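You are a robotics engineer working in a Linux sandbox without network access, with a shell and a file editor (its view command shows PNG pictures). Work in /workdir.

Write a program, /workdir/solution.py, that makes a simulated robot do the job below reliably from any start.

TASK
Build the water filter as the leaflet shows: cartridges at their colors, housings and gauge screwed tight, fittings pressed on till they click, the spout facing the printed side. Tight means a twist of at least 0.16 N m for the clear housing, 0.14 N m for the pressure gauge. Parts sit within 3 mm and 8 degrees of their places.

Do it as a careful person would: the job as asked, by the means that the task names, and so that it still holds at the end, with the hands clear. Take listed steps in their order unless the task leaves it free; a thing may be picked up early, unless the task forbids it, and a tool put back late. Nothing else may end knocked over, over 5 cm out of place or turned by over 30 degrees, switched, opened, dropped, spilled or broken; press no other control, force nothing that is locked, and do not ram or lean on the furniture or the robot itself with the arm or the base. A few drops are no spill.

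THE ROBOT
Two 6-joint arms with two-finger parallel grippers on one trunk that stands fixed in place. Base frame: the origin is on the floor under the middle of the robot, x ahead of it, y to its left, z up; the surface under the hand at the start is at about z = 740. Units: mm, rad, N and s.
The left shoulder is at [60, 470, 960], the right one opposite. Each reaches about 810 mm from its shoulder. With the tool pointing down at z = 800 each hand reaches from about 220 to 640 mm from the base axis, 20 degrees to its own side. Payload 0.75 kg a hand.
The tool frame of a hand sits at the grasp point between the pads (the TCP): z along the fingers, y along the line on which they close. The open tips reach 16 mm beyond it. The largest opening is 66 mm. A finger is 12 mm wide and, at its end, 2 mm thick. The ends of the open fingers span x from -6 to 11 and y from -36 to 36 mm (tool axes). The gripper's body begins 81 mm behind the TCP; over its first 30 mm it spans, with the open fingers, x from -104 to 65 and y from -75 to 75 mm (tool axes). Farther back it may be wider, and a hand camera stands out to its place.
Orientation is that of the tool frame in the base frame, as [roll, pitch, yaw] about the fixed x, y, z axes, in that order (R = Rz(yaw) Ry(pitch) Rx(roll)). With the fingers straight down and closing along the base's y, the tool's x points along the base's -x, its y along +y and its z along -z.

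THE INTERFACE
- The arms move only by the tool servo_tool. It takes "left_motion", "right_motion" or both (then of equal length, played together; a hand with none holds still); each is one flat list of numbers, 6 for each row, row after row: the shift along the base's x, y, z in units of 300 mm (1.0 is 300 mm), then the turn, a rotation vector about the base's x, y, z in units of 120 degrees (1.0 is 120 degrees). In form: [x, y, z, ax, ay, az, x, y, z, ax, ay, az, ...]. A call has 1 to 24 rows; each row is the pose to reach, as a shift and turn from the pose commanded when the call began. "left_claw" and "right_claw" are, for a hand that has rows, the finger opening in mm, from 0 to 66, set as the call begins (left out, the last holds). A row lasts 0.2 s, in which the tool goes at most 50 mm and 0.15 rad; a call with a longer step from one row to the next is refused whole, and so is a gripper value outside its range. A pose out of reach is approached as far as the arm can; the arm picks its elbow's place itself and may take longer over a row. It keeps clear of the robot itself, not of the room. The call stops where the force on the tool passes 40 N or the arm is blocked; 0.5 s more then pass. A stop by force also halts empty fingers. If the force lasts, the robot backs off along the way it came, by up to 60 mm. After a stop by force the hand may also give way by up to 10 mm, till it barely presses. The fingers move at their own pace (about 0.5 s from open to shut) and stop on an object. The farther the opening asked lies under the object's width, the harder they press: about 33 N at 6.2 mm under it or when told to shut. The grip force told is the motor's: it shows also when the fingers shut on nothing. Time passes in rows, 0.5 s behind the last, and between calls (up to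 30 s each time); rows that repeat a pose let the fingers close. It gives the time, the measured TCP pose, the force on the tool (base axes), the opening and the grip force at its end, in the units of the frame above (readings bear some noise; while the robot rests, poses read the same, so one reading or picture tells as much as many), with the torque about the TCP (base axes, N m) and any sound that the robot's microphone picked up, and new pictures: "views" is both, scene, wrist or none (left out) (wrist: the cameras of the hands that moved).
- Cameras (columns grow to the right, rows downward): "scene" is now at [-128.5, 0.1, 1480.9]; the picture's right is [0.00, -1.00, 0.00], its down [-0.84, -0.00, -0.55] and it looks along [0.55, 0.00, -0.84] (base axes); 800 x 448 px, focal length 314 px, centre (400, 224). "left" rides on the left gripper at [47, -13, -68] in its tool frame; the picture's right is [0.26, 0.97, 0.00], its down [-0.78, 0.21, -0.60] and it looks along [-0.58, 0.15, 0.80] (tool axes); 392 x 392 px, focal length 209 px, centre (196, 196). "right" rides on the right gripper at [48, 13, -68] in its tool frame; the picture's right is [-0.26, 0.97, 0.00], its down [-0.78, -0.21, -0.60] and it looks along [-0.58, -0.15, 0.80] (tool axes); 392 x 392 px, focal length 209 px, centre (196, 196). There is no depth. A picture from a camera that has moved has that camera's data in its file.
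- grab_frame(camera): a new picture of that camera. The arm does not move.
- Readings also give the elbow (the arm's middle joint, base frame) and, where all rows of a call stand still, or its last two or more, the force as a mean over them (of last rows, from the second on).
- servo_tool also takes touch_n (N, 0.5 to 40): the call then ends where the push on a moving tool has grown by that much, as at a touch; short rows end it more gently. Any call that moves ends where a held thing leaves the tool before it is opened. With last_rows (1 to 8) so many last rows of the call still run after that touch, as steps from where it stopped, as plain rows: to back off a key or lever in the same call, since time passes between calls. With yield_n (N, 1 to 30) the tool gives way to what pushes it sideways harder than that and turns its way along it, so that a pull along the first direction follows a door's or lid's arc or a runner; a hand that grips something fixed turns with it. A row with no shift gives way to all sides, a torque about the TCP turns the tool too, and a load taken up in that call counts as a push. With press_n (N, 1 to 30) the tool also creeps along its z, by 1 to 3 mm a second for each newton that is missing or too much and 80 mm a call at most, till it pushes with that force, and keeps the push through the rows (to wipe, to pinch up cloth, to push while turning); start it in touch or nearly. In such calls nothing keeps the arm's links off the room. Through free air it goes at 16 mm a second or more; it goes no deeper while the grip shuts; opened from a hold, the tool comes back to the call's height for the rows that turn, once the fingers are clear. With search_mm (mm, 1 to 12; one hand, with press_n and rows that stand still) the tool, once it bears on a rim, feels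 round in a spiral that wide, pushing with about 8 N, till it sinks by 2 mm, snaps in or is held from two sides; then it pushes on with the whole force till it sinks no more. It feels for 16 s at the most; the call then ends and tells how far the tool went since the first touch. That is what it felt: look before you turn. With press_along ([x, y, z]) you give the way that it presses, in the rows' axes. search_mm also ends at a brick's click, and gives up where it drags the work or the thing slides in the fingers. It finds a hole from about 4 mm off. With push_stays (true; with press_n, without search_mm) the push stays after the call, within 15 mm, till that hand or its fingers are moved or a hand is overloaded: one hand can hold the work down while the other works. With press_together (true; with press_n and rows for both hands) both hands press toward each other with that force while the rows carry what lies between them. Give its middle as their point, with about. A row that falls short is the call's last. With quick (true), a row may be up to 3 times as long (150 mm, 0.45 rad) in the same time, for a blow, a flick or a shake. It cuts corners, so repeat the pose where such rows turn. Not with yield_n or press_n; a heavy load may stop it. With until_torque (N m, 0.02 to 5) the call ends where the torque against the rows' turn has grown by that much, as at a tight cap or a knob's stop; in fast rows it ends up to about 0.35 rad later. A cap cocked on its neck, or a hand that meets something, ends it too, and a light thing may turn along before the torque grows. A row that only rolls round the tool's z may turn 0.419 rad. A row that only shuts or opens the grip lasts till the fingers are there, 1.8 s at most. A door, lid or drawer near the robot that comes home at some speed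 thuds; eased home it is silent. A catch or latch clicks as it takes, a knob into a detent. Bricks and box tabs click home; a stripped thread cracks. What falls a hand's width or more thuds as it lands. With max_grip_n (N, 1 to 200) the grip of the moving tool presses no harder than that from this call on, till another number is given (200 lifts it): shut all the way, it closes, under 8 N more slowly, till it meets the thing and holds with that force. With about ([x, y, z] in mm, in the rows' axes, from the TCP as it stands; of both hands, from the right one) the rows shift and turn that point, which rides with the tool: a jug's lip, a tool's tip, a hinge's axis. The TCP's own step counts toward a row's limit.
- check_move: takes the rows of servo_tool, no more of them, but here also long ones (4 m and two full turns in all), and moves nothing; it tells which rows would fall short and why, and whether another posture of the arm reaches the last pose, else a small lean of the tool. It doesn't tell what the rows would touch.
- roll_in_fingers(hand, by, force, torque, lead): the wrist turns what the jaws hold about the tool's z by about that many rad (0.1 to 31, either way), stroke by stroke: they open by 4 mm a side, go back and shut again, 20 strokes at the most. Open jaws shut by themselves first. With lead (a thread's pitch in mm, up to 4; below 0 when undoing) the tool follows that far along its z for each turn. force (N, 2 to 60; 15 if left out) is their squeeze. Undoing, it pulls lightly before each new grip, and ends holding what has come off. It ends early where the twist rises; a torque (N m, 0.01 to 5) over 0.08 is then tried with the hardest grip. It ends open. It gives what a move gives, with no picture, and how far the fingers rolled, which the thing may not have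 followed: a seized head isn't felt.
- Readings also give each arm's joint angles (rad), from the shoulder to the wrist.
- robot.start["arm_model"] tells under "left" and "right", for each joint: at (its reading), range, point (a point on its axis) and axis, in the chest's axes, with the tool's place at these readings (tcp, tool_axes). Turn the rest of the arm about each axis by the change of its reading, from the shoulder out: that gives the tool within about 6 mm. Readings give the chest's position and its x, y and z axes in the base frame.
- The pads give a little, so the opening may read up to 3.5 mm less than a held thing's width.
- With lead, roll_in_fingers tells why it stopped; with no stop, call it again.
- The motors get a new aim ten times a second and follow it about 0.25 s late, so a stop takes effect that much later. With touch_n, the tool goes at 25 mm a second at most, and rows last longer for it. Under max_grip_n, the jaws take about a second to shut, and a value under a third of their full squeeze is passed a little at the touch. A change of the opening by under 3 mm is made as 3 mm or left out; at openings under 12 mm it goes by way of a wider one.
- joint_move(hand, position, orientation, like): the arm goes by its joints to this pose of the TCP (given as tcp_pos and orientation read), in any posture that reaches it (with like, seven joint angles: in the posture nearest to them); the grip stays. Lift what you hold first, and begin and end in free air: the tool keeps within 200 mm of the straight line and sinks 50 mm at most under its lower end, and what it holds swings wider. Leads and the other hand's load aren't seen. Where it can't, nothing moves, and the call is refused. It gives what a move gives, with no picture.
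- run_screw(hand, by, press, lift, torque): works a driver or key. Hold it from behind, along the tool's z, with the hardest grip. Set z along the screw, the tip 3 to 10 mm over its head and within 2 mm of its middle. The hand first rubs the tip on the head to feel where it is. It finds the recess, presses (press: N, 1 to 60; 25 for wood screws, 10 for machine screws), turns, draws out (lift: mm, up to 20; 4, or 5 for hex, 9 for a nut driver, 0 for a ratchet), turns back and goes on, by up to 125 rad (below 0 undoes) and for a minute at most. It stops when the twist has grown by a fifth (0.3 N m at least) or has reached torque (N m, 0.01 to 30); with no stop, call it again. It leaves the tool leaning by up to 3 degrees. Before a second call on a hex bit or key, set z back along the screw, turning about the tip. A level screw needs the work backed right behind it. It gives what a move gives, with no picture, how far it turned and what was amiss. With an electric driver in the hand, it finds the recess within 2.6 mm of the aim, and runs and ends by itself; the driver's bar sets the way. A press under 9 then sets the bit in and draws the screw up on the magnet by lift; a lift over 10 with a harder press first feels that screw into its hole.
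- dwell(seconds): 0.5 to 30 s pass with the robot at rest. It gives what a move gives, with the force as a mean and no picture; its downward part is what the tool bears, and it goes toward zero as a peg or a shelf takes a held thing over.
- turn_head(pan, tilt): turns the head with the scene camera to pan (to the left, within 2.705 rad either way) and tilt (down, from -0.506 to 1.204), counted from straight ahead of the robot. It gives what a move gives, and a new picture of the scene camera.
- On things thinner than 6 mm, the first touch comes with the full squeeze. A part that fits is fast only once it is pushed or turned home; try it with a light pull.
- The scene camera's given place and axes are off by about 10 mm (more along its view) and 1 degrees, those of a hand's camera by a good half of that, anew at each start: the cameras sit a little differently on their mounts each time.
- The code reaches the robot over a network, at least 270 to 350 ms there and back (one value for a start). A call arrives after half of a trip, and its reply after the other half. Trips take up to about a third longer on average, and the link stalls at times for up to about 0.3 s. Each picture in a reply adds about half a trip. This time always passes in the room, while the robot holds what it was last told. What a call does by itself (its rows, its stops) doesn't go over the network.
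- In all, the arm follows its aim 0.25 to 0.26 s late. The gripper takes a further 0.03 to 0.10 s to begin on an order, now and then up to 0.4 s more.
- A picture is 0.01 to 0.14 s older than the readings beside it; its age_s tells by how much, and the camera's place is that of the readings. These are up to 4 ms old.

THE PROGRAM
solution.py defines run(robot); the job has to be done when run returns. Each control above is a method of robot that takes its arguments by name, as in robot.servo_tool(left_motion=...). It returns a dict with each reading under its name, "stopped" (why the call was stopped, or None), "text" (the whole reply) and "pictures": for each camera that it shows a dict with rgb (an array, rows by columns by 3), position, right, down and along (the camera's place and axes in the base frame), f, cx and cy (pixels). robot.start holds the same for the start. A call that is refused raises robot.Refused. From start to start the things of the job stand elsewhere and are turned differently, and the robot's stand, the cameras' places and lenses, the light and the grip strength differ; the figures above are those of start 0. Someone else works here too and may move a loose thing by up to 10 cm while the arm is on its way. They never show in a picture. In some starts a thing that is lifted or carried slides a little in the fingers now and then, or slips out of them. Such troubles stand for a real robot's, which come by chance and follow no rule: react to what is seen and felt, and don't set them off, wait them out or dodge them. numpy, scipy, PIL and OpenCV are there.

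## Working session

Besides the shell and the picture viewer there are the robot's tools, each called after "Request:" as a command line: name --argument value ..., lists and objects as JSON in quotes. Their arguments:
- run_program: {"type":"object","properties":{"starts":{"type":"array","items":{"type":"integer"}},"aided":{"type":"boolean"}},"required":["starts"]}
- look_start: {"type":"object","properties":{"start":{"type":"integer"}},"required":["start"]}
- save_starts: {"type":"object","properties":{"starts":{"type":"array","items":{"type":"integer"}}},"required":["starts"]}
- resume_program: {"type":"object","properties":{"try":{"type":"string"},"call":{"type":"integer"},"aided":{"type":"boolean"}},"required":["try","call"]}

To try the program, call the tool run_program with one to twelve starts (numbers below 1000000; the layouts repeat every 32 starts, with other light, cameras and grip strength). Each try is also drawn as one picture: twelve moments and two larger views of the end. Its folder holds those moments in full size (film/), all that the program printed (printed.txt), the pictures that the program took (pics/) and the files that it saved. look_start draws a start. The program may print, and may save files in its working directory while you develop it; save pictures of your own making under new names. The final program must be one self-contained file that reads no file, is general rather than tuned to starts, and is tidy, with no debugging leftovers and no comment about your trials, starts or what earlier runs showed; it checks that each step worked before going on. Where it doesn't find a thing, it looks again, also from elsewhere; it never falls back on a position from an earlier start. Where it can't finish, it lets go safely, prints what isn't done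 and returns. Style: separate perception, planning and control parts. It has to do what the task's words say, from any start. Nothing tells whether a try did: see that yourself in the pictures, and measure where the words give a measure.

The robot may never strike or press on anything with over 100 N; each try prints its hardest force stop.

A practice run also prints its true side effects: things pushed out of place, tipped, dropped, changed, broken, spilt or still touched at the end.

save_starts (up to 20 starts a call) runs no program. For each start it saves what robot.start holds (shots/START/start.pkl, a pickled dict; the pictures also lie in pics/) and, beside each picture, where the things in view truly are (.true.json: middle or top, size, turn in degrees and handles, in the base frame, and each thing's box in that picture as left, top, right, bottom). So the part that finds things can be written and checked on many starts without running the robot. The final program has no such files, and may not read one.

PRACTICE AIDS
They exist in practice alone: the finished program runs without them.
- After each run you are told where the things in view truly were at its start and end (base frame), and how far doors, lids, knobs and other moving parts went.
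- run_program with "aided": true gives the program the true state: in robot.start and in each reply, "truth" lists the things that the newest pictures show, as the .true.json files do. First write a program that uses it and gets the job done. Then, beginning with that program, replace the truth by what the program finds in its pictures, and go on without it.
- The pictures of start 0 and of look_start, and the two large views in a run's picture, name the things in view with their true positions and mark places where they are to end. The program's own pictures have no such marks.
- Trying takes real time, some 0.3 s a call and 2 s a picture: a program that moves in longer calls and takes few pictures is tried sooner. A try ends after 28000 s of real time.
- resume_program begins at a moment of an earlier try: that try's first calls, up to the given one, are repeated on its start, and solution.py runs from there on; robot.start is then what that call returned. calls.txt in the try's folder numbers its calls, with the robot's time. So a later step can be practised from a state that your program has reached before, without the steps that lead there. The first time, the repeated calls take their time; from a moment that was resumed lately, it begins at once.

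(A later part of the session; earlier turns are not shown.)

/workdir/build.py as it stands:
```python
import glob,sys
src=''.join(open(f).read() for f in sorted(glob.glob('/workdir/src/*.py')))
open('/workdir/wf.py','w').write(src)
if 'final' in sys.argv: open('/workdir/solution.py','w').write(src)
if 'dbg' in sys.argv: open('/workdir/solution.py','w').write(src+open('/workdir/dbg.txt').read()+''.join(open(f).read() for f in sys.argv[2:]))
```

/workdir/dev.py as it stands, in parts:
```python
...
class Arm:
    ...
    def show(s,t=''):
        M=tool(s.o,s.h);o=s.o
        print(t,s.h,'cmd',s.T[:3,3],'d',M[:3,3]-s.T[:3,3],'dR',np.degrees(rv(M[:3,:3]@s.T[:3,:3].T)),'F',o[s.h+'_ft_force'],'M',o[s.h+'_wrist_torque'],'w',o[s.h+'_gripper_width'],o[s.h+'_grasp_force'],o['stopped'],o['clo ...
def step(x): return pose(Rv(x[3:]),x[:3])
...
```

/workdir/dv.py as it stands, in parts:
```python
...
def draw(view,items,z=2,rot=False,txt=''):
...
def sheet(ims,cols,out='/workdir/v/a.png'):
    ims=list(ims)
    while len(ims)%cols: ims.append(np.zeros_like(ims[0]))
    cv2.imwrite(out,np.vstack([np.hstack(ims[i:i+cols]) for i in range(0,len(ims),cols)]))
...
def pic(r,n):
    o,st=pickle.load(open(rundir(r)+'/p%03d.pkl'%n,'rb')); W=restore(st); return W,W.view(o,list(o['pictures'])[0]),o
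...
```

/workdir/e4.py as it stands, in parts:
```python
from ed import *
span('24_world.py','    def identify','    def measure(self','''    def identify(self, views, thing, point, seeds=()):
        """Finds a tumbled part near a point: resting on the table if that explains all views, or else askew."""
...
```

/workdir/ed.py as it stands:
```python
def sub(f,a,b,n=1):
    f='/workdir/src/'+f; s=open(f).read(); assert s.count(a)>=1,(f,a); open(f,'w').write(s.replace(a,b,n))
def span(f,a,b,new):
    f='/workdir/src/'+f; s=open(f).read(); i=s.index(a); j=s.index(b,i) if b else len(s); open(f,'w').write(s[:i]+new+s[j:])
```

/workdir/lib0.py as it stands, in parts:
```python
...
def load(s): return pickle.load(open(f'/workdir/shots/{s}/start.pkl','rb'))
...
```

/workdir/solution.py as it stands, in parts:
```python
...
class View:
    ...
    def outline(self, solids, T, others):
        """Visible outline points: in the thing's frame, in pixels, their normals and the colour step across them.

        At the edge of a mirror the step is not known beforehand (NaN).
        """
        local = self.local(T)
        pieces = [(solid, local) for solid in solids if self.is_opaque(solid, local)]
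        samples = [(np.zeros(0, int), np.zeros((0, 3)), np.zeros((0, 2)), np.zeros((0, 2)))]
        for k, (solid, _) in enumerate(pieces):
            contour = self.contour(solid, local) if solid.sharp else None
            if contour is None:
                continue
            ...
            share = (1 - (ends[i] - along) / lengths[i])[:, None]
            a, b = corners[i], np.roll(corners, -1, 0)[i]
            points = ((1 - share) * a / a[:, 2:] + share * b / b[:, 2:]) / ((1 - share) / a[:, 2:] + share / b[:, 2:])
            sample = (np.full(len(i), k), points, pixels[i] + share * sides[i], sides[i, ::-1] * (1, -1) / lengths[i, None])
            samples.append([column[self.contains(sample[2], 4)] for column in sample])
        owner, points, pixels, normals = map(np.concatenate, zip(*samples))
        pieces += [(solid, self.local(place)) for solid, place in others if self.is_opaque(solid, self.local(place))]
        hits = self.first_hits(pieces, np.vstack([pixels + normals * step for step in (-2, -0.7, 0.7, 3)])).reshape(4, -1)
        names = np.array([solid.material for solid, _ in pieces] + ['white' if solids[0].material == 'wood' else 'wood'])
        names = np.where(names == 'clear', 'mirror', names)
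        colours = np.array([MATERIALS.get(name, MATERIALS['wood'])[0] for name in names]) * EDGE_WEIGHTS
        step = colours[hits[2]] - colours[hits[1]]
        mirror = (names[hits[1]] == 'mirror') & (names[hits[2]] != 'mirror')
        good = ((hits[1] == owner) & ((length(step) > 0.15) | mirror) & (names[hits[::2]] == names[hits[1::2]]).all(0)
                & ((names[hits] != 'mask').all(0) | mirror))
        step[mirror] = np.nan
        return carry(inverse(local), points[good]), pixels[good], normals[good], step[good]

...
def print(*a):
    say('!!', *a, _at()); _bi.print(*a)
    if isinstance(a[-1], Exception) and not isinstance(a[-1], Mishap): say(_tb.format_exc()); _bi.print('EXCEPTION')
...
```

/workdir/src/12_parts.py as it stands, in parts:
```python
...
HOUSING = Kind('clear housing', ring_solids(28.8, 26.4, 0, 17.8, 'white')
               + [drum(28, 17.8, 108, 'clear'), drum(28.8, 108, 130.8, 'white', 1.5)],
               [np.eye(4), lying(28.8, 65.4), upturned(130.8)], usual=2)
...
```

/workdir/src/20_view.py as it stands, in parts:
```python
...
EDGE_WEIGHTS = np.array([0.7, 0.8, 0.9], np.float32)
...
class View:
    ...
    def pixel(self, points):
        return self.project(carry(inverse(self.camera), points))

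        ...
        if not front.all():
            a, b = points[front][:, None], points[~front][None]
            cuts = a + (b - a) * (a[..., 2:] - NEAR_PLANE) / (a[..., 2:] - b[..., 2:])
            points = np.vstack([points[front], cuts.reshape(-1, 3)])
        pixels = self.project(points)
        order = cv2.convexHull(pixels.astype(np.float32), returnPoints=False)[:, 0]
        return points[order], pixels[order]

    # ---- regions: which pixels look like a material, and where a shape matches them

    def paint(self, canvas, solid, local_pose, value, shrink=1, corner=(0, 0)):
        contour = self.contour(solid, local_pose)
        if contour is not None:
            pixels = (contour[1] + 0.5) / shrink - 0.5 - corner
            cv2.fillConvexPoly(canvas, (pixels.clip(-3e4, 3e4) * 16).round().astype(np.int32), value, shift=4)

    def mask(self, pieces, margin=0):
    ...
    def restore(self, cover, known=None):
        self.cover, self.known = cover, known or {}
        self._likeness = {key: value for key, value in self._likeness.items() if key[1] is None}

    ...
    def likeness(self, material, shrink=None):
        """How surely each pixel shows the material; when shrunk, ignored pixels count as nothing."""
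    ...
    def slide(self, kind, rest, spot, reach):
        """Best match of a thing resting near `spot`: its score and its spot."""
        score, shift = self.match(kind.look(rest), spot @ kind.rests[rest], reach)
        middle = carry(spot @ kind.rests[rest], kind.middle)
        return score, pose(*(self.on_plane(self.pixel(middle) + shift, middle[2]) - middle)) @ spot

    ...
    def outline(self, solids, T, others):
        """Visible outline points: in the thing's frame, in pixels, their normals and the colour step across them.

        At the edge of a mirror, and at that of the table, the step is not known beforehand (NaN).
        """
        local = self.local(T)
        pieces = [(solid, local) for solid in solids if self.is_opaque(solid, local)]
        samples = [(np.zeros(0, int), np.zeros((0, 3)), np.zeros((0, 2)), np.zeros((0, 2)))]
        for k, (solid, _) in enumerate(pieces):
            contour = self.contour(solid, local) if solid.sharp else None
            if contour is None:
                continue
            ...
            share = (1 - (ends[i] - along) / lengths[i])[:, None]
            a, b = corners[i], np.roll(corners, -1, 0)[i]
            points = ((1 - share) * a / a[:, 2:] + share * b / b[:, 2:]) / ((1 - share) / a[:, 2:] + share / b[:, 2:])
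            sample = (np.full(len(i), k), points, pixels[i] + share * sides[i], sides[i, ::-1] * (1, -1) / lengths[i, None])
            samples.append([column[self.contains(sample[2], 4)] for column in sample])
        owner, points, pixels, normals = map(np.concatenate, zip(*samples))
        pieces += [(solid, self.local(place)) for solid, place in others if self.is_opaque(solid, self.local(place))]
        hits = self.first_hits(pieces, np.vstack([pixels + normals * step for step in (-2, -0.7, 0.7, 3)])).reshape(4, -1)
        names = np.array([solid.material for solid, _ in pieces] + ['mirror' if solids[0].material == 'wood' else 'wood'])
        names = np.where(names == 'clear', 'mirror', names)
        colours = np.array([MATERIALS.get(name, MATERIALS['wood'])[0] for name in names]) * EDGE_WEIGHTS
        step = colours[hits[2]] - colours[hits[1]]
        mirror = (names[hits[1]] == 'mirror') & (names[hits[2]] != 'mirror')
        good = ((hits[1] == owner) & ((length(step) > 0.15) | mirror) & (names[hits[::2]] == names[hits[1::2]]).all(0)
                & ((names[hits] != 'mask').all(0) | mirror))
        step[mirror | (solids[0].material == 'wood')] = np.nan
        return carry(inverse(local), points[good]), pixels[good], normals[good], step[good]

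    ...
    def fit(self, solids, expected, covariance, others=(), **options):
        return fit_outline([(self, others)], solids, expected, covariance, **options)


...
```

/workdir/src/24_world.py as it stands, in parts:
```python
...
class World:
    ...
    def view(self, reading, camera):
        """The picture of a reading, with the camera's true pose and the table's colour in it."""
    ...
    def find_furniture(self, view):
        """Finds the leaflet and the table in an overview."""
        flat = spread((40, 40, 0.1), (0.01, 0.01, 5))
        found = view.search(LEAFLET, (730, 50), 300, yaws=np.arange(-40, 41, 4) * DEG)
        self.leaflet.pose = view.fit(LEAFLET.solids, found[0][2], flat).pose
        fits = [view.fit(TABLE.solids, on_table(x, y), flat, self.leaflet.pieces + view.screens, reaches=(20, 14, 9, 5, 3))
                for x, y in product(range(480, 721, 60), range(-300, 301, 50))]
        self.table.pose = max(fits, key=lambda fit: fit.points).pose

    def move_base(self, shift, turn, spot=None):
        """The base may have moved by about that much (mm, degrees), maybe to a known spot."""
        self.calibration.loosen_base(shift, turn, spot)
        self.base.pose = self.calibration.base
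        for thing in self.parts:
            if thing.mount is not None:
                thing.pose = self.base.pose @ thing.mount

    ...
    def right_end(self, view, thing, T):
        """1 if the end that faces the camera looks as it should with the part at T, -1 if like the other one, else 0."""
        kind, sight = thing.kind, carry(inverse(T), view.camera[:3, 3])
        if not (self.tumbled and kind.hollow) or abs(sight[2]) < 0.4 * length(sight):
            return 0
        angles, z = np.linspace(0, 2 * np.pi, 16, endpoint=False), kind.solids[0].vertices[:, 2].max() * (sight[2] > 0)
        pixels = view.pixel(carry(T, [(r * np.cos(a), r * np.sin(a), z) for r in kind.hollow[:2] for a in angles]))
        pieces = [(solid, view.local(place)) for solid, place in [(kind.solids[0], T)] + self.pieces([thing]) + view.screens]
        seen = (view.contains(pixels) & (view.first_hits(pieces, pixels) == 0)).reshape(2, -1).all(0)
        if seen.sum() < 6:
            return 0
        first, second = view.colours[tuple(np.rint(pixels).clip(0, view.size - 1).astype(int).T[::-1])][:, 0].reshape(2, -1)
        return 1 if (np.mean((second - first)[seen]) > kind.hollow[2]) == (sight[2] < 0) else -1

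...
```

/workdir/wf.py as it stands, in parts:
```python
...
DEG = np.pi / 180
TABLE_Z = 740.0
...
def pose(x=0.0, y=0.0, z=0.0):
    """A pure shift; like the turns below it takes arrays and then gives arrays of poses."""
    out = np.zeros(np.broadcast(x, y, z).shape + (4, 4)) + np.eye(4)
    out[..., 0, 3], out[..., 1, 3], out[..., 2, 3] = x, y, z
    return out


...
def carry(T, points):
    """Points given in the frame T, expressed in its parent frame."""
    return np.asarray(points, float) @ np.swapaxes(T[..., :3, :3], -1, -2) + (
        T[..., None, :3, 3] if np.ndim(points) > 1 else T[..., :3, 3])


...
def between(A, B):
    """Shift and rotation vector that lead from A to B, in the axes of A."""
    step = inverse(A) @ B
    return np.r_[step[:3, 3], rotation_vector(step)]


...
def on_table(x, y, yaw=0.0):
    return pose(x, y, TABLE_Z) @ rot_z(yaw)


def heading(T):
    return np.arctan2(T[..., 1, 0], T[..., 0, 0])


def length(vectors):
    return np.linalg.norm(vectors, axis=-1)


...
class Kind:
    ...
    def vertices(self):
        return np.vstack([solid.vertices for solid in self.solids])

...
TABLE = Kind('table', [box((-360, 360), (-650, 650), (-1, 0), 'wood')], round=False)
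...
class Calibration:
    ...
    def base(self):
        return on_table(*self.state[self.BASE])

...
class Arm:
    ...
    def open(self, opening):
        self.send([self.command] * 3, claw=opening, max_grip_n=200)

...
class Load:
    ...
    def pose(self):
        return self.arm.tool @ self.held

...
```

```bash
cd /workdir; python3 - <<'E'
from ed import *
sub('20_view.py','''        At the edge of a mirror, and at that of the table, the step is not known beforehand (NaN).''','''        At the edge of a mirror the step is not known beforehand (NaN).''')
sub('20_view.py','''['mirror' if solids[0].material == 'wood' else 'wood'])''','''['white' if solids[0].material == 'wood' else 'wood'])''')
sub('20_view.py','''        step[mirror | (solids[0].material == 'wood')] = np.nan''','''        step[mirror] = np.nan''')
sub('20_view.py','''    # ---- regions:''','''    def colours_at(self, points):
        return self.colours[tuple(np.moveaxis(np.rint(self.pixel(points)).clip(0, self.size - 1).astype(int), -1, 0)[::-1])]

    # ---- regions:''')
sub('24_world.py','''        pixels = view.pixel(carry(T, [(r * np.cos(a), r * np.sin(a), z) for r in kind.hollow[:2] for a in angles]))
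''','''        points = carry(T, [(r * np.cos(a), r * np.sin(a), z) for r in kind.hollow[:2] for a in angles])
        pixels = view.pixel(points)
''')
sub('24_world.py','''view.colours[tuple(np.rint(pixels).clip(0, view.size - 1).astype(int).T[::-1])][:, 0]''','''view.colours_at(points)[:, 0]''')
span('24_world.py','''        fits = [view.fit(TABLE.solids, on_table(x, y)''','''    def move_base''','''        shifts, sides = np.arange(-300, 301, 5), np.array(
            [[[(x, y + step, 0) for x in range(300, 850, 10)] for step in (-12, 12)] for y in TABLE.vertices[:, 1].max() * np.r_[1, -1]])
        colours = np.array([view.colours_at(carry(on_table(0, shift), sides)) for shift in shifts])
        contrast = np.median(length((colours[:, :, 0] - colours[:, :, 1]) * EDGE_WEIGHTS), -1).min(1)
        self.contrast = contrast
        middle = shifts[contrast.argmax()]
        _, spot = max((view.slide(TABLE, 0, on_table(x, middle), 4) for x in range(450, 751, 20)), key=lambda item: item[0])
        self.table.pose = view.fit(TABLE.solids, on_table(spot[0, 3], middle), flat, self.leaflet.pieces + view.screens,
                                   reaches=(16, 10, 5, 3)).pose

''')
E
cat > t90.py <<'E'
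from dv import *
D=pickle.load(open('overviews.pkl','rb'))
for s in sorted(D,key=lambda s:(s%32,s)):
    o,st,st2=D[s]; W=restore(st2); W.table.pose=None; W.leaflet.pose=None; W.base.pose=None; W.wood={}
    for t in W.parts: t.pose=None
    out=[]
    for k in range(2):
        v=W.view(o,'scene'); t0=time.time(); W.find_furniture(v); T=W.table.pose
        out.append((T[:2,3]-st2['table'][:2,3]).round())
    c=W.contrast; k=c.argmax(); far=abs(np.arange(len(c))-k)>8
    print(s%32,s,*out,round(heading(T)/DEG,1),'%.2f %.2f'%(c[k],c[far].max()),end=' | ' if s<32 else '\n',flush=True)
E
timeout 560 python3 t90.py
```

```text
0 0 [-0.  0.] [-0.  0.] -0.2 0.26 0.10 | 0 32 [0. 0.] [0. 0.] -0.2 0.21 0.08
1 1 [-1.  0.] [-1.  0.] -0.6 0.24 0.07 | 1 33 [0. 0.] [0. 0.] -0.6 0.27 0.08
2 2 [ 0. -0.] [ 0. -0.] -0.2 0.29 0.06 | 2 34 [-0. -0.] [-0. -0.] -0.5 0.26 0.05
3 3 [0. 0.] [0. 0.] -0.4 0.27 0.08 | 3 35 [ 0. -0.] [0. 0.] 0.4 0.21 0.07
4 4 [-0.  0.] [-0.  0.] -0.4 0.25 0.06 | 4 68 [-0.  0.] [-0.  0.] 0.1 0.22 0.05
5 5 [-0.  0.] [-0.  0.] -0.8 0.25 0.04 | 5 37 [-0.  0.] [-0.  0.] -0.3 0.25 0.04
6 6 [ -1. 250.] [ -1. 250.] -0.2 0.27 0.23 | 6 38 [0. 0.] [0. 0.] 0.5 0.25 0.25
7 7 [ 0. -0.] [ 0. -0.] -0.2 0.23 0.06 | 7 71 [0. 0.] [0. 0.] -0.4 0.24 0.06
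8 8 [ 0. -0.] [ 0. -0.] -1.0 0.23 0.07 | 8 40 [0. 0.] [0. 0.] -0.7 0.26 0.07
9 9 [0. 0.] [0. 0.] -0.6 0.19 0.03 | 9 73 [0. 0.] [0. 0.] -1.0 0.16 0.05
10 10 [-0. -0.] [-0. -0.] 0.7 0.24 0.12 | 10 74 [-0.  0.] [-0.  0.] 0.4 0.22 0.12
11 11 [ 0. -0.] [ 0. -0.] -0.4 0.22 0.09 | 11 43 [0. 0.] [0. 0.] -0.4 0.22 0.08
12 12 [0. 0.] [0. 0.] 0.2 0.28 0.07 | 12 44 [-0.  0.] [0. 0.] 0.1 0.22 0.06
13 45 [ 0. -0.] [ 0. -0.] 0.1 0.21 0.05
14 14 [0. 0.] [0. 0.] 0.2 0.20 0.05 | 14 78 [0. 0.] [0. 0.] 0.2 0.21 0.06
15 15 [105.  -0.] [105.  -0.] 0.3 0.25 0.04 | 15 47 [-0.  0.] [-0.  0.] 0.2 0.20 0.05
16 16 [ 0. -0.] [ 0. -0.] 0.3 0.25 0.05 | 16 48 [ 0. -0.] [ 0. -0.] 0.3 0.27 0.06
17 17 [ 0. -0.] [ 0. -0.] -1.2 0.26 0.05 | 17 81 [  6. 345.] [  6. 345.] -1.0 0.20 0.04
18 18 [ 0. -0.] [ 0. -0.] -0.5 0.24 0.09 | 18 50 [0. 0.] [0. 0.] -0.6 0.23 0.09
18 82 [-0.  0.] [-0.  0.] -0.3 0.23 0.09
19 19 [-0.  0.] [-0.  0.] 0.5 0.24 0.04 | 19 51 [0. 0.] [0. 0.] 0.1 0.25 0.04
19 83 [0. 0.] [0. 0.] 0.7 0.24 0.05
20 20 [-0. -0.] [-0. -0.] 0.1 0.23 0.05 | 20 52 [0. 0.] [0. 0.] -0.2 0.24 0.05
20 84 [0. 0.] [0. 0.] -0.1 0.23 0.05
21 21 [ 0. -0.] [ 0. -0.] -0.0 0.26 0.05 | 21 85 [-0.  0.] [-0.  0.] -0.4 0.30 0.08
22 22 [-0. -0.] [-0. -0.] -1.2 0.22 0.06 | 22 54 [ 0. -0.] [ 0. -0.] -0.6 0.26 0.06
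23 23 [-1. -0.] [-1. -0.] 0.2 0.19 0.06 | 23 87 [-3.  6.] [-3.  6.] -1.0 0.20 0.08
24 24 [ 0. -0.] [ 0. -0.] 0.1 0.19 0.10 | 24 56 [0. 0.] [0. 0.] 0.1 0.23 0.09
25 25 [0. 0.] [0. 0.] 0.0 0.19 0.10 | 25 57 [0. 0.] [0. 0.] 0.0 0.22 0.13
26 26 [-0.  0.] [-0.  0.] -1.0 0.19 0.04 | 26 58 [-0.  0.] [-0.  0.] -0.2 0.19 0.04
27 27 [ 0. -0.] [ 0. -0.] -0.5 0.25 0.12 | 27 91 [-1. -0.] [-1. -0.] 0.1 0.22 0.10
28 28 [-0. -0.] [-0. -0.] -0.6 0.23 0.07 | 28 92 [0. 0.] [0. 0.] -0.1 0.22 0.07
29 29 [0. 0.] [0. 0.] 0.0 0.25 0.09 | 29 61 [0. 0.] [0. 0.] -0.0 0.21 0.08
30 30 [0. 0.] [0. 0.] 0.1 0.24 0.06 | 30 62 [-0.  0.] [-0.  0.] -0.1 0.16 0.07
31 31 [ 0. -0.] [ 0. -0.] 0.1 0.28 0.08 | 31 63 [ 0. -0.] [ 0. -0.] 0.4 0.28 0.06
```

```bash
cd /workdir; python3 - <<'E'
from ed import *
span('24_world.py','''        shifts, sides = np.arange(-300''','''    def move_base''','''        self.table.pose = view.fit(TABLE.solids, self.search_table(view), flat, self.leaflet.pieces + view.screens,
                                   reaches=(12, 8, 5, 3)).pose

    @staticmethod
    def search_table(view):
        """The table stands square to the robot. Its sides and its far edge are long steps in colour, with wood between."""
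        xs, ys, (depth, width, _) = np.arange(300, 1121, 10), np.arange(-1000, 1001, 10), TABLE.vertices.max(0)
        grid = np.stack(np.broadcast_arrays(xs[:, None], ys, TABLE_Z), -1)
        colours, span = view.sample(view.colours, grid) * EDGE_WEIGHTS, round(width / 5)
        sides = np.r_[0, np.median(length(colours[xs < 850, 2:] - colours[xs < 850, :-2]), 0), 0]
        wood = np.cumsum(view.sample(view.likeness('wood'), grid)[xs < 850].mean(0)) / span
        k = np.argmax(np.minimum(sides[span:], sides[:-span]) + (wood[span:] - wood[:-span]) / 2)
        ends = np.median(length(colours[4:, k:k + span] - colours[:-4, k:k + span]), 1)
        return on_table(xs[2 + np.argmax(ends * (xs[2:-2] > 820))] - depth, ys[k] + width)

''')
span('20_view.py','''    def colours_at''','''    # ---- regions:''','''    def sample(self, image, points):
        """The values that an image of this view has where these points show."""
        return image[tuple(np.moveaxis(np.rint(self.pixel(points)).clip(0, self.size - 1).astype(int), -1, 0)[::-1])]

''')
sub('24_world.py','view.colours_at(points)[:, 0]','view.sample(view.colours, points)[:, 0]')
E
cat > t90.py <<'E'
from dv import *
D=pickle.load(open('overviews.pkl','rb'))
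for s in sorted(D,key=lambda s:(s%32,s)):
    o,st,st2=D[s]; W=restore(st2); W.table.pose=None; W.leaflet.pose=None; W.base.pose=None; W.wood={}
    for t in W.parts: t.pose=None
    v=W.view(o,'scene'); S=W.search_table(v); W.find_furniture(v); T=W.table.pose
    W.calibration.state=st['cal'][0]; W.table.pose=None; W.leaflet.pose=None; v=W.view(o,'scene'); W.find_furniture(v)
    print(s,(S[:2,3]-T[:2,3]).round(),(T[:2,3]-st2['table'][:2,3]).round(),(W.table.pose[:2,3]-T[:2,3]).round(),end=' | ' if s<32 else '\n',flush=True)
E
timeout 560 python3 t90.py
```

```text
0 [ 6. -3.] [0. 0.] [-4. 11.] | 32 [ 4. -1.] [ 0. -0.] [-19. -46.]
1 [10. -1.] [12. -0.] [ 5. -3.] | 33 [24. -5.] [0. 0.] [ -5. -27.]
2 [13.  6.] [0. 0.] [13. 14.] | 34 [18. -3.] [-0. -0.] [ -0. -25.]
3 [ 6. -3.] [-0.  0.] [-7. 24.] | 35 [7. 4.] [ 0. -0.] [ -7. -27.]
4 [11.  3.] [0. 0.] [-5. 31.] | 68 [ 4. -1.] [0. 0.] [15. 15.]
5 [2. 0.] [ 0. -0.] [-28. -45.] | 37 [5. 3.] [-0.  0.] [68. 49.]
6 [10. -4.] [-0.  0.] [ -5. 216.] | 38 [ 4. -0.] [-0.  0.] [ 42. 206.]
7 [-4. -7.] [-0. -0.] [-15.   2.] | 71 [ 3. -1.] [-0. -0.] [22. -2.]
8 [ 1. -2.] [-0.  0.] [ 60. 251.] | 40 [ 2. -5.] [-0. -0.] [-22. -32.]
9 [28.  5.] [0. 0.] [ 1. 17.] | 73 [ 7. -4.] [ 0. -0.] [13. 29.]
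10 [6. 2.] [-0. -0.] [-36. -25.] | 74 [5. 9.] [-0. -0.] [ 21. -21.]
11 [4. 5.] [ 0. -0.] [  8. -17.] | 43 [ 0. -1.] [-0. -0.] [-12. -12.]
12 [0. 4.] [-0.  0.] [37. 10.] | 44 [1. 0.] [-0.  0.] [22. -9.]
45 [17. -3.] [0. 0.] [19.  2.]
14 [6. 7.] [-0.  0.] [ 13. -19.] | 78 [-3. 10.] [-0.  0.] [58. 17.]
15 [ 9. -1.] [-0. -0.] [2. 9.] | 47 [4. 7.] [-0.  0.] [-11.  15.]
16 [ 7. -2.] [ 0. -0.] [19.  9.] | 48 [ 1. -1.] [-0. -0.] [-12.  15.]
17 [12. -4.] [0. 0.] [32. 33.] | 81 [3. 4.] [  6. 345.] [ 3. 33.]
18 [1. 3.] [-0. -0.] [-36. 238.] | 50 [3. 2.] [-0.  0.] [-7. 21.]
82 [11.  1.] [-0.  0.] [32. 40.]
19 [-1.  3.] [ 0. -0.] [-19.  -5.] | 51 [11.  7.] [-0.  0.] [-24.  -8.]
83 [-2.  2.] [-0.  0.] [-46. -28.]
20 [11.  1.] [ 0. -0.] [-32. -27.] | 52 [11. -1.] [-0. -0.] [-32. -10.]
84 [12. -3.] [ 0. -0.] [-9. -6.]
21 [15.  6.] [0. 0.] [-4.  4.] | 85 [3. 1.] [-0.  0.] [-15.  24.]
22 [ 3. -4.] [-0. -0.] [-15.  -7.] | 54 [8. 3.] [-0. -0.] [ 8. 17.]
23 [14.  1.] [-0. -0.] [-18.   9.] | 87 [12. -1.] [-0. -0.] [-39.  38.]
24 [ 3. -1.] [ 0. -0.] [-72. -54.] | 56 [11. -3.] [-0.  0.] [21. 27.]
25 [3. 1.] [0. 0.] [27. 35.] | 57 [ 4. -3.] [0. 0.] [36. 31.]
26 [11.  1.] [-0.  0.] [35. -1.] | 58 [14.  7.] [ 0. -0.] [4. 0.]
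27 [ 3. -1.] [-0.  0.] [-11. -11.] | 91 [11.  1.] [-0.  0.] [-6. -1.]
28 [3. 0.] [-0. -0.] [ 9. -1.] | 92 [12. -1.] [0. 0.] [-4.  7.]
29 [10. -2.] [0. 0.] [-28. -16.] | 61 [ 3. -2.] [0. 0.] [-34.  14.]
30 [13.  2.] [ 0. -0.] [  2. -12.] | 62 [16.  3.] [0. 0.] [-2. -1.]
31 [1. 5.] [-0.  0.] [ 23. -31.] | 63 [4. 0.] [-0.  0.] [ 4. 11.]
```

```bash
cd /workdir; cat > t91.py <<'E'
from dv import *
D=pickle.load(open('overviews.pkl','rb')); ims=[]
for s in (6,8,18,81):
    o,st,st2=D[s]; W=restore(st); W.wood={}; v=W.view(o,'scene')
    xs,ys=np.arange(1120,299,-4),np.arange(1000,-1001,-4)
    grid=np.stack(np.broadcast_arrays(xs[:,None],ys,TABLE_Z),-1)
    ims+=[v.sample(v.image,grid)[:,:,::-1].astype(np.uint8),np.repeat((255*v.sample(v.likeness('wood'),grid)).astype(np.uint8)[...,None],3,2)]
sheet(ims,2)
E
python3 t91.py
```

```text
(no output)
```

View /workdir/v/a.png

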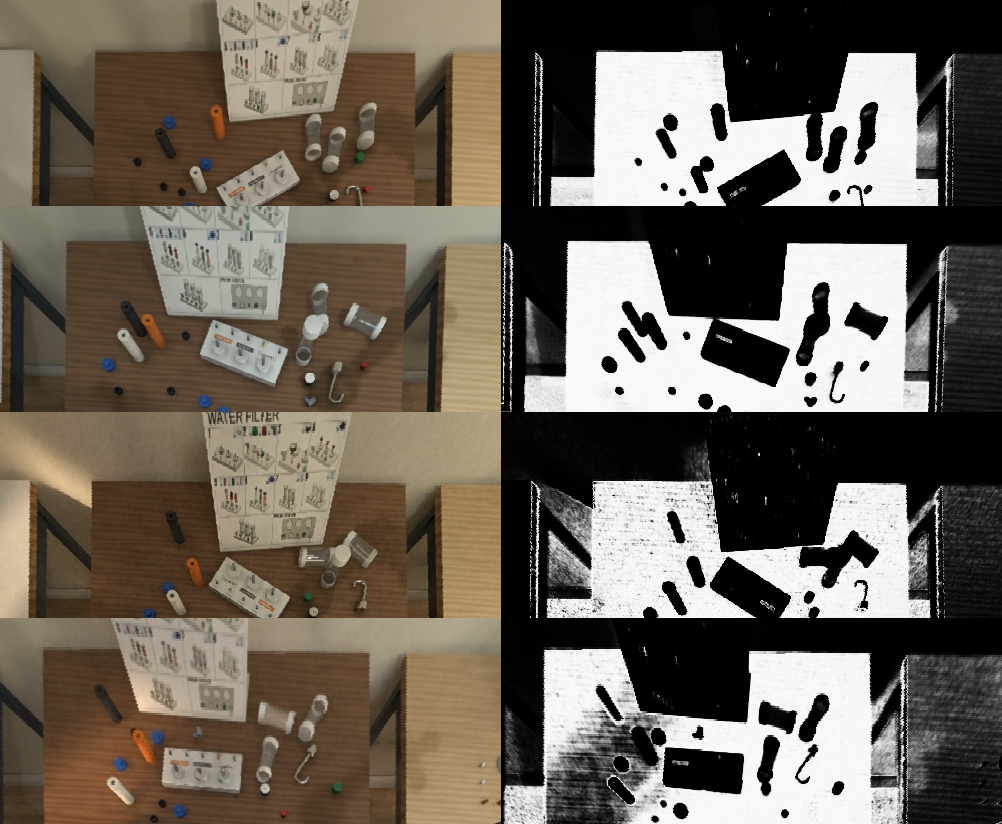

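```bash
cd /workdir; python3 - <<'E'
from ed import *
sub('24_world.py','(wood[span:] - wood[:-span]) / 2)','2 * (wood[span:] - wood[:-span]))')
E
cat > t90.py <<'E'
from dv import *
D=pickle.load(open('overviews.pkl','rb')); R=[]
for s in sorted(D,key=lambda s:(s%32,s)):
    o,st,st2=D[s]; W=restore(st); W.wood={}
    v=W.view(o,'scene'); W.find_furniture(v); T0=W.table.pose
    W.calibration.state=st2['cal'][0]; W.base.pose=st2['base']; v=W.view(o,'scene'); W.find_furniture(v); T=W.table.pose
    R.append(np.r_[s,T0[:2,3]-T[:2,3],T[:2,3]-st2['table'][:2,3],W.leaflet.pose[:2,3]-st2['leaflet'][:2,3]])
R=np.array(R); print(R[(abs(R[:,1:3])>60).any(1)|(abs(R[:,3:])>5).any(1)])
E
timeout 560 python3 t90.py; awk '/STEP clear housing of stage 3/{f=1} f' runs/045_start92/t.txt | cut -c1-180 | head -75
```

```text
[[  1.     5.1   -2.86  11.63  -0.15   0.     0.  ]
 [ 37.    68.01  49.28  -0.01   0.02   0.     0.  ]
 [ 81.     3.21  32.91   6.15 345.19   0.     0.  ]
 [ 24.   -72.18 -54.47   0.    -0.01   0.     0.  ]]
STEP clear housing of stage 3    [1457 p158 3248s]
    base p159 share 1.00 n101 moved [-0.1  0.2  0. ] est-true [-3.7  2.4] 0.7
    refine p160 clear housing r2 ok share 0.94 n150 [ 660.7 -215.5] rest 1 est-true [2.2 1.  0.8] tilt 90/90
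    refine p160 clear housing r2 ok share 0.94 n150 [ 660.7 -215.5] rest 1 est-true [2.2 1.  0.8] tilt 90/90
  pick clear housing right cost 7.7 grasp 129 w 56.5 lean 10>10 to [516.4 -94.4] rest 1 [1463 p160 3270s]
    refine p161 clear housing r5 ok share 0.86 n213 [ 661.1 -215.5] rest 1 est-true [2.6 1.  0.8] tilt 90/90
    glide left -0.6 [ 0.8  0.3  0.6 -0.1 -0.2 -0.1] F -1.5 [1471 p161 3280s]
    gripped w 56.2 err [-0.5  0.3  0.4  0.2  0.1  0. ] q [28. 60. 45. -9. 66. 38.] [1475 p161 3283s]
    held p162 clear housing share 0.69 n247 [ 1.  -0.2  0.4 -0.5 -0.1  0. ] est-true [ 1.2  1.4 -0.6] tilt 90/90
    glide left 1.0 [ 0.6  0.2 -1.  -0.  -0.   0. ] F 5.2 [1484 p162 3303s]
STEP clear housing of stage 3    [1487 p162 3307s]
    base p163 share 1.00 n101 moved [-0.  0.  0.] est-true [-3.7  2.4] 0.7
    refine p164 clear housing r5 FAIL share 0.09 n21 [532.8 -25.2] rest 1 est-true [25.3  5.3  0.8] tilt 90/90
    refine p164 clear housing r60 ok share 0.52 n159 [508.9 -33.5] rest 1 est-true [ 1.4 -3.   0.8] tilt 90/90
    refine p164 clear housing r1 ok share 0.52 n159 [508.7 -32.8] rest 1 est-true [ 1.2 -2.3  0.8] tilt 90/90
  pick clear housing right cost 5.2 grasp 17 w 57.6 lean 40>50 to [520. 105.] rest 0 [1494 p164 3325s]
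    refine p165 clear housing r5 ok share 0.50 n94 [509.6 -35.3] rest 1 est-true [ 2.1 -4.8  0.8] tilt 90/90
    glide left 0.3 [-0.5 -0.7 -0.3 -0.1 -0.2 -0. ] F 0.0 [1504 p165 3340s]
    gripped w 55.6 err [-0.8 -1.  -0.5 -0.1 -0.2  0.1] q [28. 56. 65. 45. 56. 80.] [1505 p165 3342s]
    held p166 clear housing share 0.58 n111 [ 0.6 -1.4 -0.6 -0.6  0.1  0.2] est-true [0.2 1.2 5. ] tilt 179/1
    glide left 7.2 [ 0.4 -0.5 -7.2 -0.1  0.3  0. ] F 3.3 [1516 p166 3364s]
STEP clear housing of stage 3    [1519 p166 3367s]
    base p167 share 1.00 n101 moved [-0.  0. -0.] est-true [-3.7  2.4] 0.7
    refine p168 clear housing r5 ok share 0.83 n156 [521. 106.] rest 0 est-true [0.5 0.5 0.4] tilt 180/0
  pick clear housing left cost 0.3 grasp 13 w 57.6 lean 10>10 to [306.7 129.5] rest None [1525 p168 3379s]
    refine p169 clear housing r5 ok share 0.83 n168 [520.8 105.9] rest 0 est-true [0.3 0.4 0.4] tilt 180/0
    glide left -2.3 [ 0.7 -0.9  2.3 -0.3 -0.2  0. ] F -2.7 [1532 p169 3386s]
    gripped w 56.0 err [ 0.4 -1.8 -0.5 -0.1 -0.1 -0.2] q [-38.  47.  53.   0.  69.   8.] [1536 p169 3389s]
    base p170 share 1.00 n157 moved [ 0.2 -0.  -0.1] est-true [-3.7  2.6] 0.6
    held p170 clear housing share 0.66 n148 [-1.3  0.2 -0.2 -0.1  0.9 -0.1] est-true [ 1.  -1.5 -0.4] tilt 179/2
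    enter left 10.8 [-0.9  1.2 -6.8  0.3  0.4 -0.1] F 7.0 q [-54.   5.  92.   1.  71.   5.] [1548 p170 3454s]
    base p171 share 1.00 n153 moved [-0.1 -0.5  0. ] est-true [-3.3  2.4] 0.6
    held p171 clear housing share 0.70 n159 [-2.  -0.3 -0.  -0.2  1.  -0.2] est-true [ 1.  -1.3  0. ] tilt 180/1
    enter left 10.8 [-2.8  4.3 -6.8  0.9  0.6  0. ] F 7.8 q [-54.   4.  93.   1.  69.   5.] [1564 p171 3517s]
    base p172 share 0.97 n149 moved [0.3 0.3 0. ] est-true [-3.5  2.7] 0.7
    held p172 clear housing share 0.75 n182 [-4.5 -0.4  0.1 -0.2  2.4  0.8] est-true [ 1.8 -1.3  0.2] tilt 180/1
    enter left 10.8 [-2.   2.5 -6.8  0.8  0.5 -0.1] F 7.3 q [-54.   3.  96.   0.  66.   6.] [1578 p172 3569s]
    base p173 share 0.99 n148 moved [-0.2  0.2 -0. ] est-true [-3.7  2.5] 0.6
    held p173 clear housing share 0.78 n186 [-2.8 -0.6 -0.2 -0.4  1.5  1.3] est-true [ 2.  -1.7 -0.5] tilt 180/1
    enter left 10.6 [-1.6  2.6 -6.6  0.6  0.9  0.1] F 7.3 q [-54.   2.  97.   1.  64.   7.] [1592 p173 3626s]
    base p174 share 0.99 n142 moved [-0.1  0.   0. ] est-true [-3.7  2.5] 0.7
    held p174 clear housing share 0.70 n178 [-10.1  -1.8   1.2  -0.7   4.7   0.1] est-true [-1.   0.7  0.5] tilt 179/4
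    enter left 11.8 [-1.9  2.4 -7.8  0.5  0.5  0.2] F 7.3 q [-54.  -1. 102.   1.  58.   8.] [1603 p174 3667s]
    base p175 share 1.00 n128 moved [ 0.1 -0.5  0.1] est-true [-3.2  2.6] 0.7
    held p175 clear housing share 0.80 n213 [ 1.1  0.9 -0.7  0.3 -0.1 -0. ] est-true [ 1.2 -1.6 -0.4] tilt 178/1
    enter left 10.8 [-2.   2.4 -6.8  1.   0.6 -0.5] F 7.7 q [-54.  -2. 102.   1.  57.   7.] [1618 p175 3728s]
    base p176 share 0.96 n125 moved [ 0.  0. -0.] est-true [-3.2  2.6] 0.7
    held p176 clear housing share 0.64 n161 [-0.9 -1.5 -1.4 -0.5  1.2  0.1] est-true [ 2.3 -5.  -1.3] tilt 180/1
    enter left 9.6 [-1.1  1.5 -5.6  0.4  0.4 -0.4] F 6.1 q [-55.  -2. 103.   1.  56.   7.] [1633 p176 3788s]
    held p177 clear housing share 0.56 n147 [-1.2 -0.4 -0.1 -0.   0.7 -0.1] est-true [ 2.9 -3.3 -1.3] tilt 179/1
    glide left 0.5 [-0.3 -0.2 -0.5 -0.   0.  -0.1] F 2.8 [1641 p177 3808s]
!! Mishap: the clear housing of stage 3 does not go on [1644 p177 3811s]
STEP clear housing of stage 3    [1650 p177 3817s]
    base p178 share 1.00 n101 moved [-0.1  0.4 -0. ] est-true [-3.6  2.4] 0.7
    refine p179 clear housing r5 ok share 0.84 n189 [504.3  34.2] rest 0 est-true [ 1.6  0.6 -2.6] tilt 179/0
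  pick clear housing left cost 1.7 grasp 14 w 57.6 lean 20>20 to [306.8 129.6] rest None [1654 p179 3824s]
    refine p180 clear housing r5 ok share 0.81 n173 [504.3  33.9] rest 0 est-true [ 1.5  0.3 -2.6] tilt 179/0
    glide left 0.5 [ 0.1  1.6 -0.5  0.2 -0.2  0.4] F -1.4 [1663 p180 3833s]
    gripped w 55.6 err [-0.3 -0.3  0.5 -0.1 -0.5 -0.2] q [-47.  49.  51.   7.  60. -18.] [1667 p180 3836s]
    base p181 share 0.99 n120 moved [-0.1 -0.  -0. ] est-true [-3.6  2.3] 0.6
    held p181 clear housing share 0.74 n169 [-0.  -0.3  0.3 -0.3  0.1  0.1] est-true [ 0.1 -0.4  0.5] tilt 179/1
    enter left 11.0 [ 0.3  2.1 -7.   0.7  0.5  0.2] F 8.0 q [-46.   7.  91. -18.  75.  78.] [1688 p181 3930s]
    base p182 share 0.99 n107 moved [ 0.2 -0.2  0. ] est-true [-3.4  2.5] 0.7
    held p182 clear housing share 0.70 n157 [-0.2  0.1 -0.   0.   0.1 -0.2] est-true [-0.5 -1.4  0.3] tilt 179/1
    enter left 10.9 [-1.2  1.1 -6.9  0.4  0.6 -0.1] F 11.6 q [-46.   7.  91. -18.  75.  77.] [1709 p182 4020s]
    base p183 share 0.94 n101 moved [ 0.1 -0.1 -0. ] est-true [-3.4  2.6] 0.6
    held p183 clear housing share 0.72 n162 [-0.3 -0.1  0.1 -0.   0.1 -0.1] est-true [-0.2 -1.5 -0.5] tilt 179/1
    enter left 11.3 [-1.7  0.9 -7.3  0.5  0.7 -0. ] F 11.2 q [-46.   7.  91. -18.  75.  77.] [1723 p183 4084s]
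    base p184 share 0.99 n103 moved [0.2 0.3 0. ] est-true [-3.6  2.8] 0.6
    held p184 clear housing share 0.72 n166 [ 0.3 -0.1  0.  -0.1 -0.1 -0.1] est-true [-1.  -2.3  0.3] tilt 179/1
    enter left 11.3 [-1.1  1.3 -7.3  0.6  0.5  0.3] F 9.2 q [-46.   8.  91. -18.  75.  78.] [1742 p184 4170s]
    base p185 share 1.00 n105 moved [ 0.1 -0.3 -0. ] est-true [-3.3  3. ] 0.6
    held p185 clear housing share 0.77 n181 [ 0.3 -0.5  0.1 -0.2 -0.1  0.1] est-true [ 0.1 -1.3 -0.1] tilt 179/1
    enter left 11.4 [-1.2  1.5 -7.4  0.6  0.5 -0.1] F 10.4 q [-46.   7.  91. -18.  75.  78.] [1763 p185 4261s]
    base p186 share 0.97 n100 moved [-0.   0.1  0. ] est-true [-3.4  2.9] 0.6
```

```bash
cd /workdir; cat > t92.py <<'E'
from dv import *
ims=[]
for n in (169,170,171,179,181,182):
    W,v,o=pic('045_start92',n)
    H=[t for t in W.parts if t.kind is HOUSING and t.mount is None][0]
    ims.append(draw(v,[],1.3,True,'p%d'%n))
    print(n,[(t['name'],t['centre'],t.get('tilt')) for t in o['truth'] if t['name'] in('blue centering cap','clear housing','orange cartridge','rubber seal')])
sheet(ims,3)
E
python3 t92.py; grep -n 'stage 3' runs/045_start92/t.txt | head -20; sed -n '/^class Place/,$p' src/12_parts.py
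```

```text
169 [('blue centering cap', [310.0, 128.0, 882.0], 0), ('orange cartridge', [310.0, 128.0, 834.0], 0), ('clear housing', [524.0, 103.0, 805.0], 180), ('clear housing', [313.0, 39.0, 832.0], 0), ('clear housing', [315.0, -49.0, 832.0], 0)]
170 [('blue centering cap', [311.0, 127.0, 882.0], 1), ('orange cartridge', [311.0, 127.0, 834.0], 1), ('clear housing', [311.0, 128.0, 956.0], 179), ('clear housing', [313.0, 39.0, 832.0], 0), ('clear housing', [315.0, -49.0, 832.0], 0)]
171 [('blue centering cap', [310.0, 128.0, 882.0], 0), ('orange cartridge', [310.0, 128.0, 834.0], 0), ('clear housing', [309.0, 129.0, 963.0], 180), ('clear housing', [313.0, 39.0, 832.0], 0), ('clear housing', [315.0, -49.0, 832.0], 0)]
179 []
181 [('blue centering cap', [311.0, 126.0, 882.0], 0), ('orange cartridge', [311.0, 127.0, 834.0], 0), ('clear housing', [310.0, 128.0, 958.0], 179), ('clear housing', [313.0, 39.0, 832.0], 0), ('clear housing', [315.0, -49.0, 832.0], 0)]
182 [('blue centering cap', [312.0, 126.0, 882.0], 0), ('orange cartridge', [311.0, 127.0, 834.0], 0), ('clear housing', [311.0, 127.0, 964.0], 179), ('clear housing', [313.0, 39.0, 832.0], 0), ('clear housing', [315.0, -49.0, 832.0], 0)]
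230:STEP rubber seal of stage 3    [703 p86 1396s]
244:STEP rubber seal of stage 3 part   [747 p91 1468s]
283:STEP orange cartridge of stage 3    [831 p104 1583s]
296:STEP orange cartridge of stage 3 part   [876 p109 1648s]
339:STEP blue cap of stage 3    [973 p123 1814s]
372:STEP blue cap of stage 3 part   [1088 p133 2010s]
446:STEP clear housing of stage 3    [1457 p158 3248s]
456:STEP clear housing of stage 3    [1487 p162 3307s]
467:STEP clear housing of stage 3    [1519 p166 3367s]
497:!! Mishap: the clear housing of stage 3 does not go on [1644 p177 3811s]
498:STEP clear housing of stage 3    [1650 p177 3817s]
528:!! Mishap: the clear housing of stage 3 does not go on [1810 p188 4424s]
529:STEP clear housing of stage 3    [1815 p188 4430s]
559:!! Mishap: the clear housing of stage 3 does not go on [1954 p199 4927s]
560:STEP clear housing of stage 3    [1959 p199 4932s]
590:!! Mishap: the clear housing of stage 3 does not go on [2091 p210 5356s]
591:STEP clear housing of stage 3    [2096 p210 5361s]
621:!! Mishap: the clear housing of stage 3 does not go on [2241 p221 5882s]
622:STEP clear housing of stage 3    [2246 p221 5887s]
652:!! Mishap: the clear housing of stage 3 does not go on [2380 p232 6337s]
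class Place:
    """Where a part belongs on the base, and how it is fixed there.

    The heights are those of its lower end: where it meets the base, where it is let go, where it lodges by itself.
    """
    kind: Kind
    xy: tuple
    entry: float
    release: float
    lodge: float
    fixing: str = ''
    yaw: float = 0.0
    part: Thing = None
    fixed: bool = False
    seen: bool = False
    pressed: bool = False

    @property
    def done(self):
        return self.seen and (self.fixed or not self.fixing)

    @property
    def seat(self):
        return self.mount(PLATE_TOP if self.fixed else self.lodge)

    @property
    def turn_left(self):
        """By how much the part still has to be turned to face the right way."""
        return between(self.part.mount, self.seat)[5]

    def mount(self, z):
        return pose(*self.xy, z) @ rot_z(self.yaw)

    def __str__(self):
        return self.kind.name + (f' of stage {POSTS.index(self.xy) + 1}' if self.xy in POSTS else '')


def leaflet_steps():
    """The places in the order of the leaflet."""
    return ([Place(ELBOW, PORTS[0], PORT_TOP, 27, 27, 'press', np.pi),
             Place(RED_CAP, PORTS[2], PORT_TOP, 27, 27, 'press'),
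             Place(KNOB, PORTS[3], PORT_TOP, 27, 27, 'press'),
             Place(GAUGE, PORTS[1], PORT_TOP, 32, 31, 'screw')]
            + [Place(SEAL, post, POST_TOP - 2, 56, BOSS_TOP) for post in POSTS]
            + [Place(kind, post, POST_TOP, 51, 49) for post, kind in zip(POSTS, CARTRIDGES)]
            + [Place(CAP, post, 139, 135, 133.5) for post in POSTS]
            + [Place(HOUSING, post, 143, 37, 35.5, 'screw') for post in POSTS]
            + [Place(SPOUT, PORTS[4], PORT_TOP, 29, 27, 'press', -np.pi / 2)])
```

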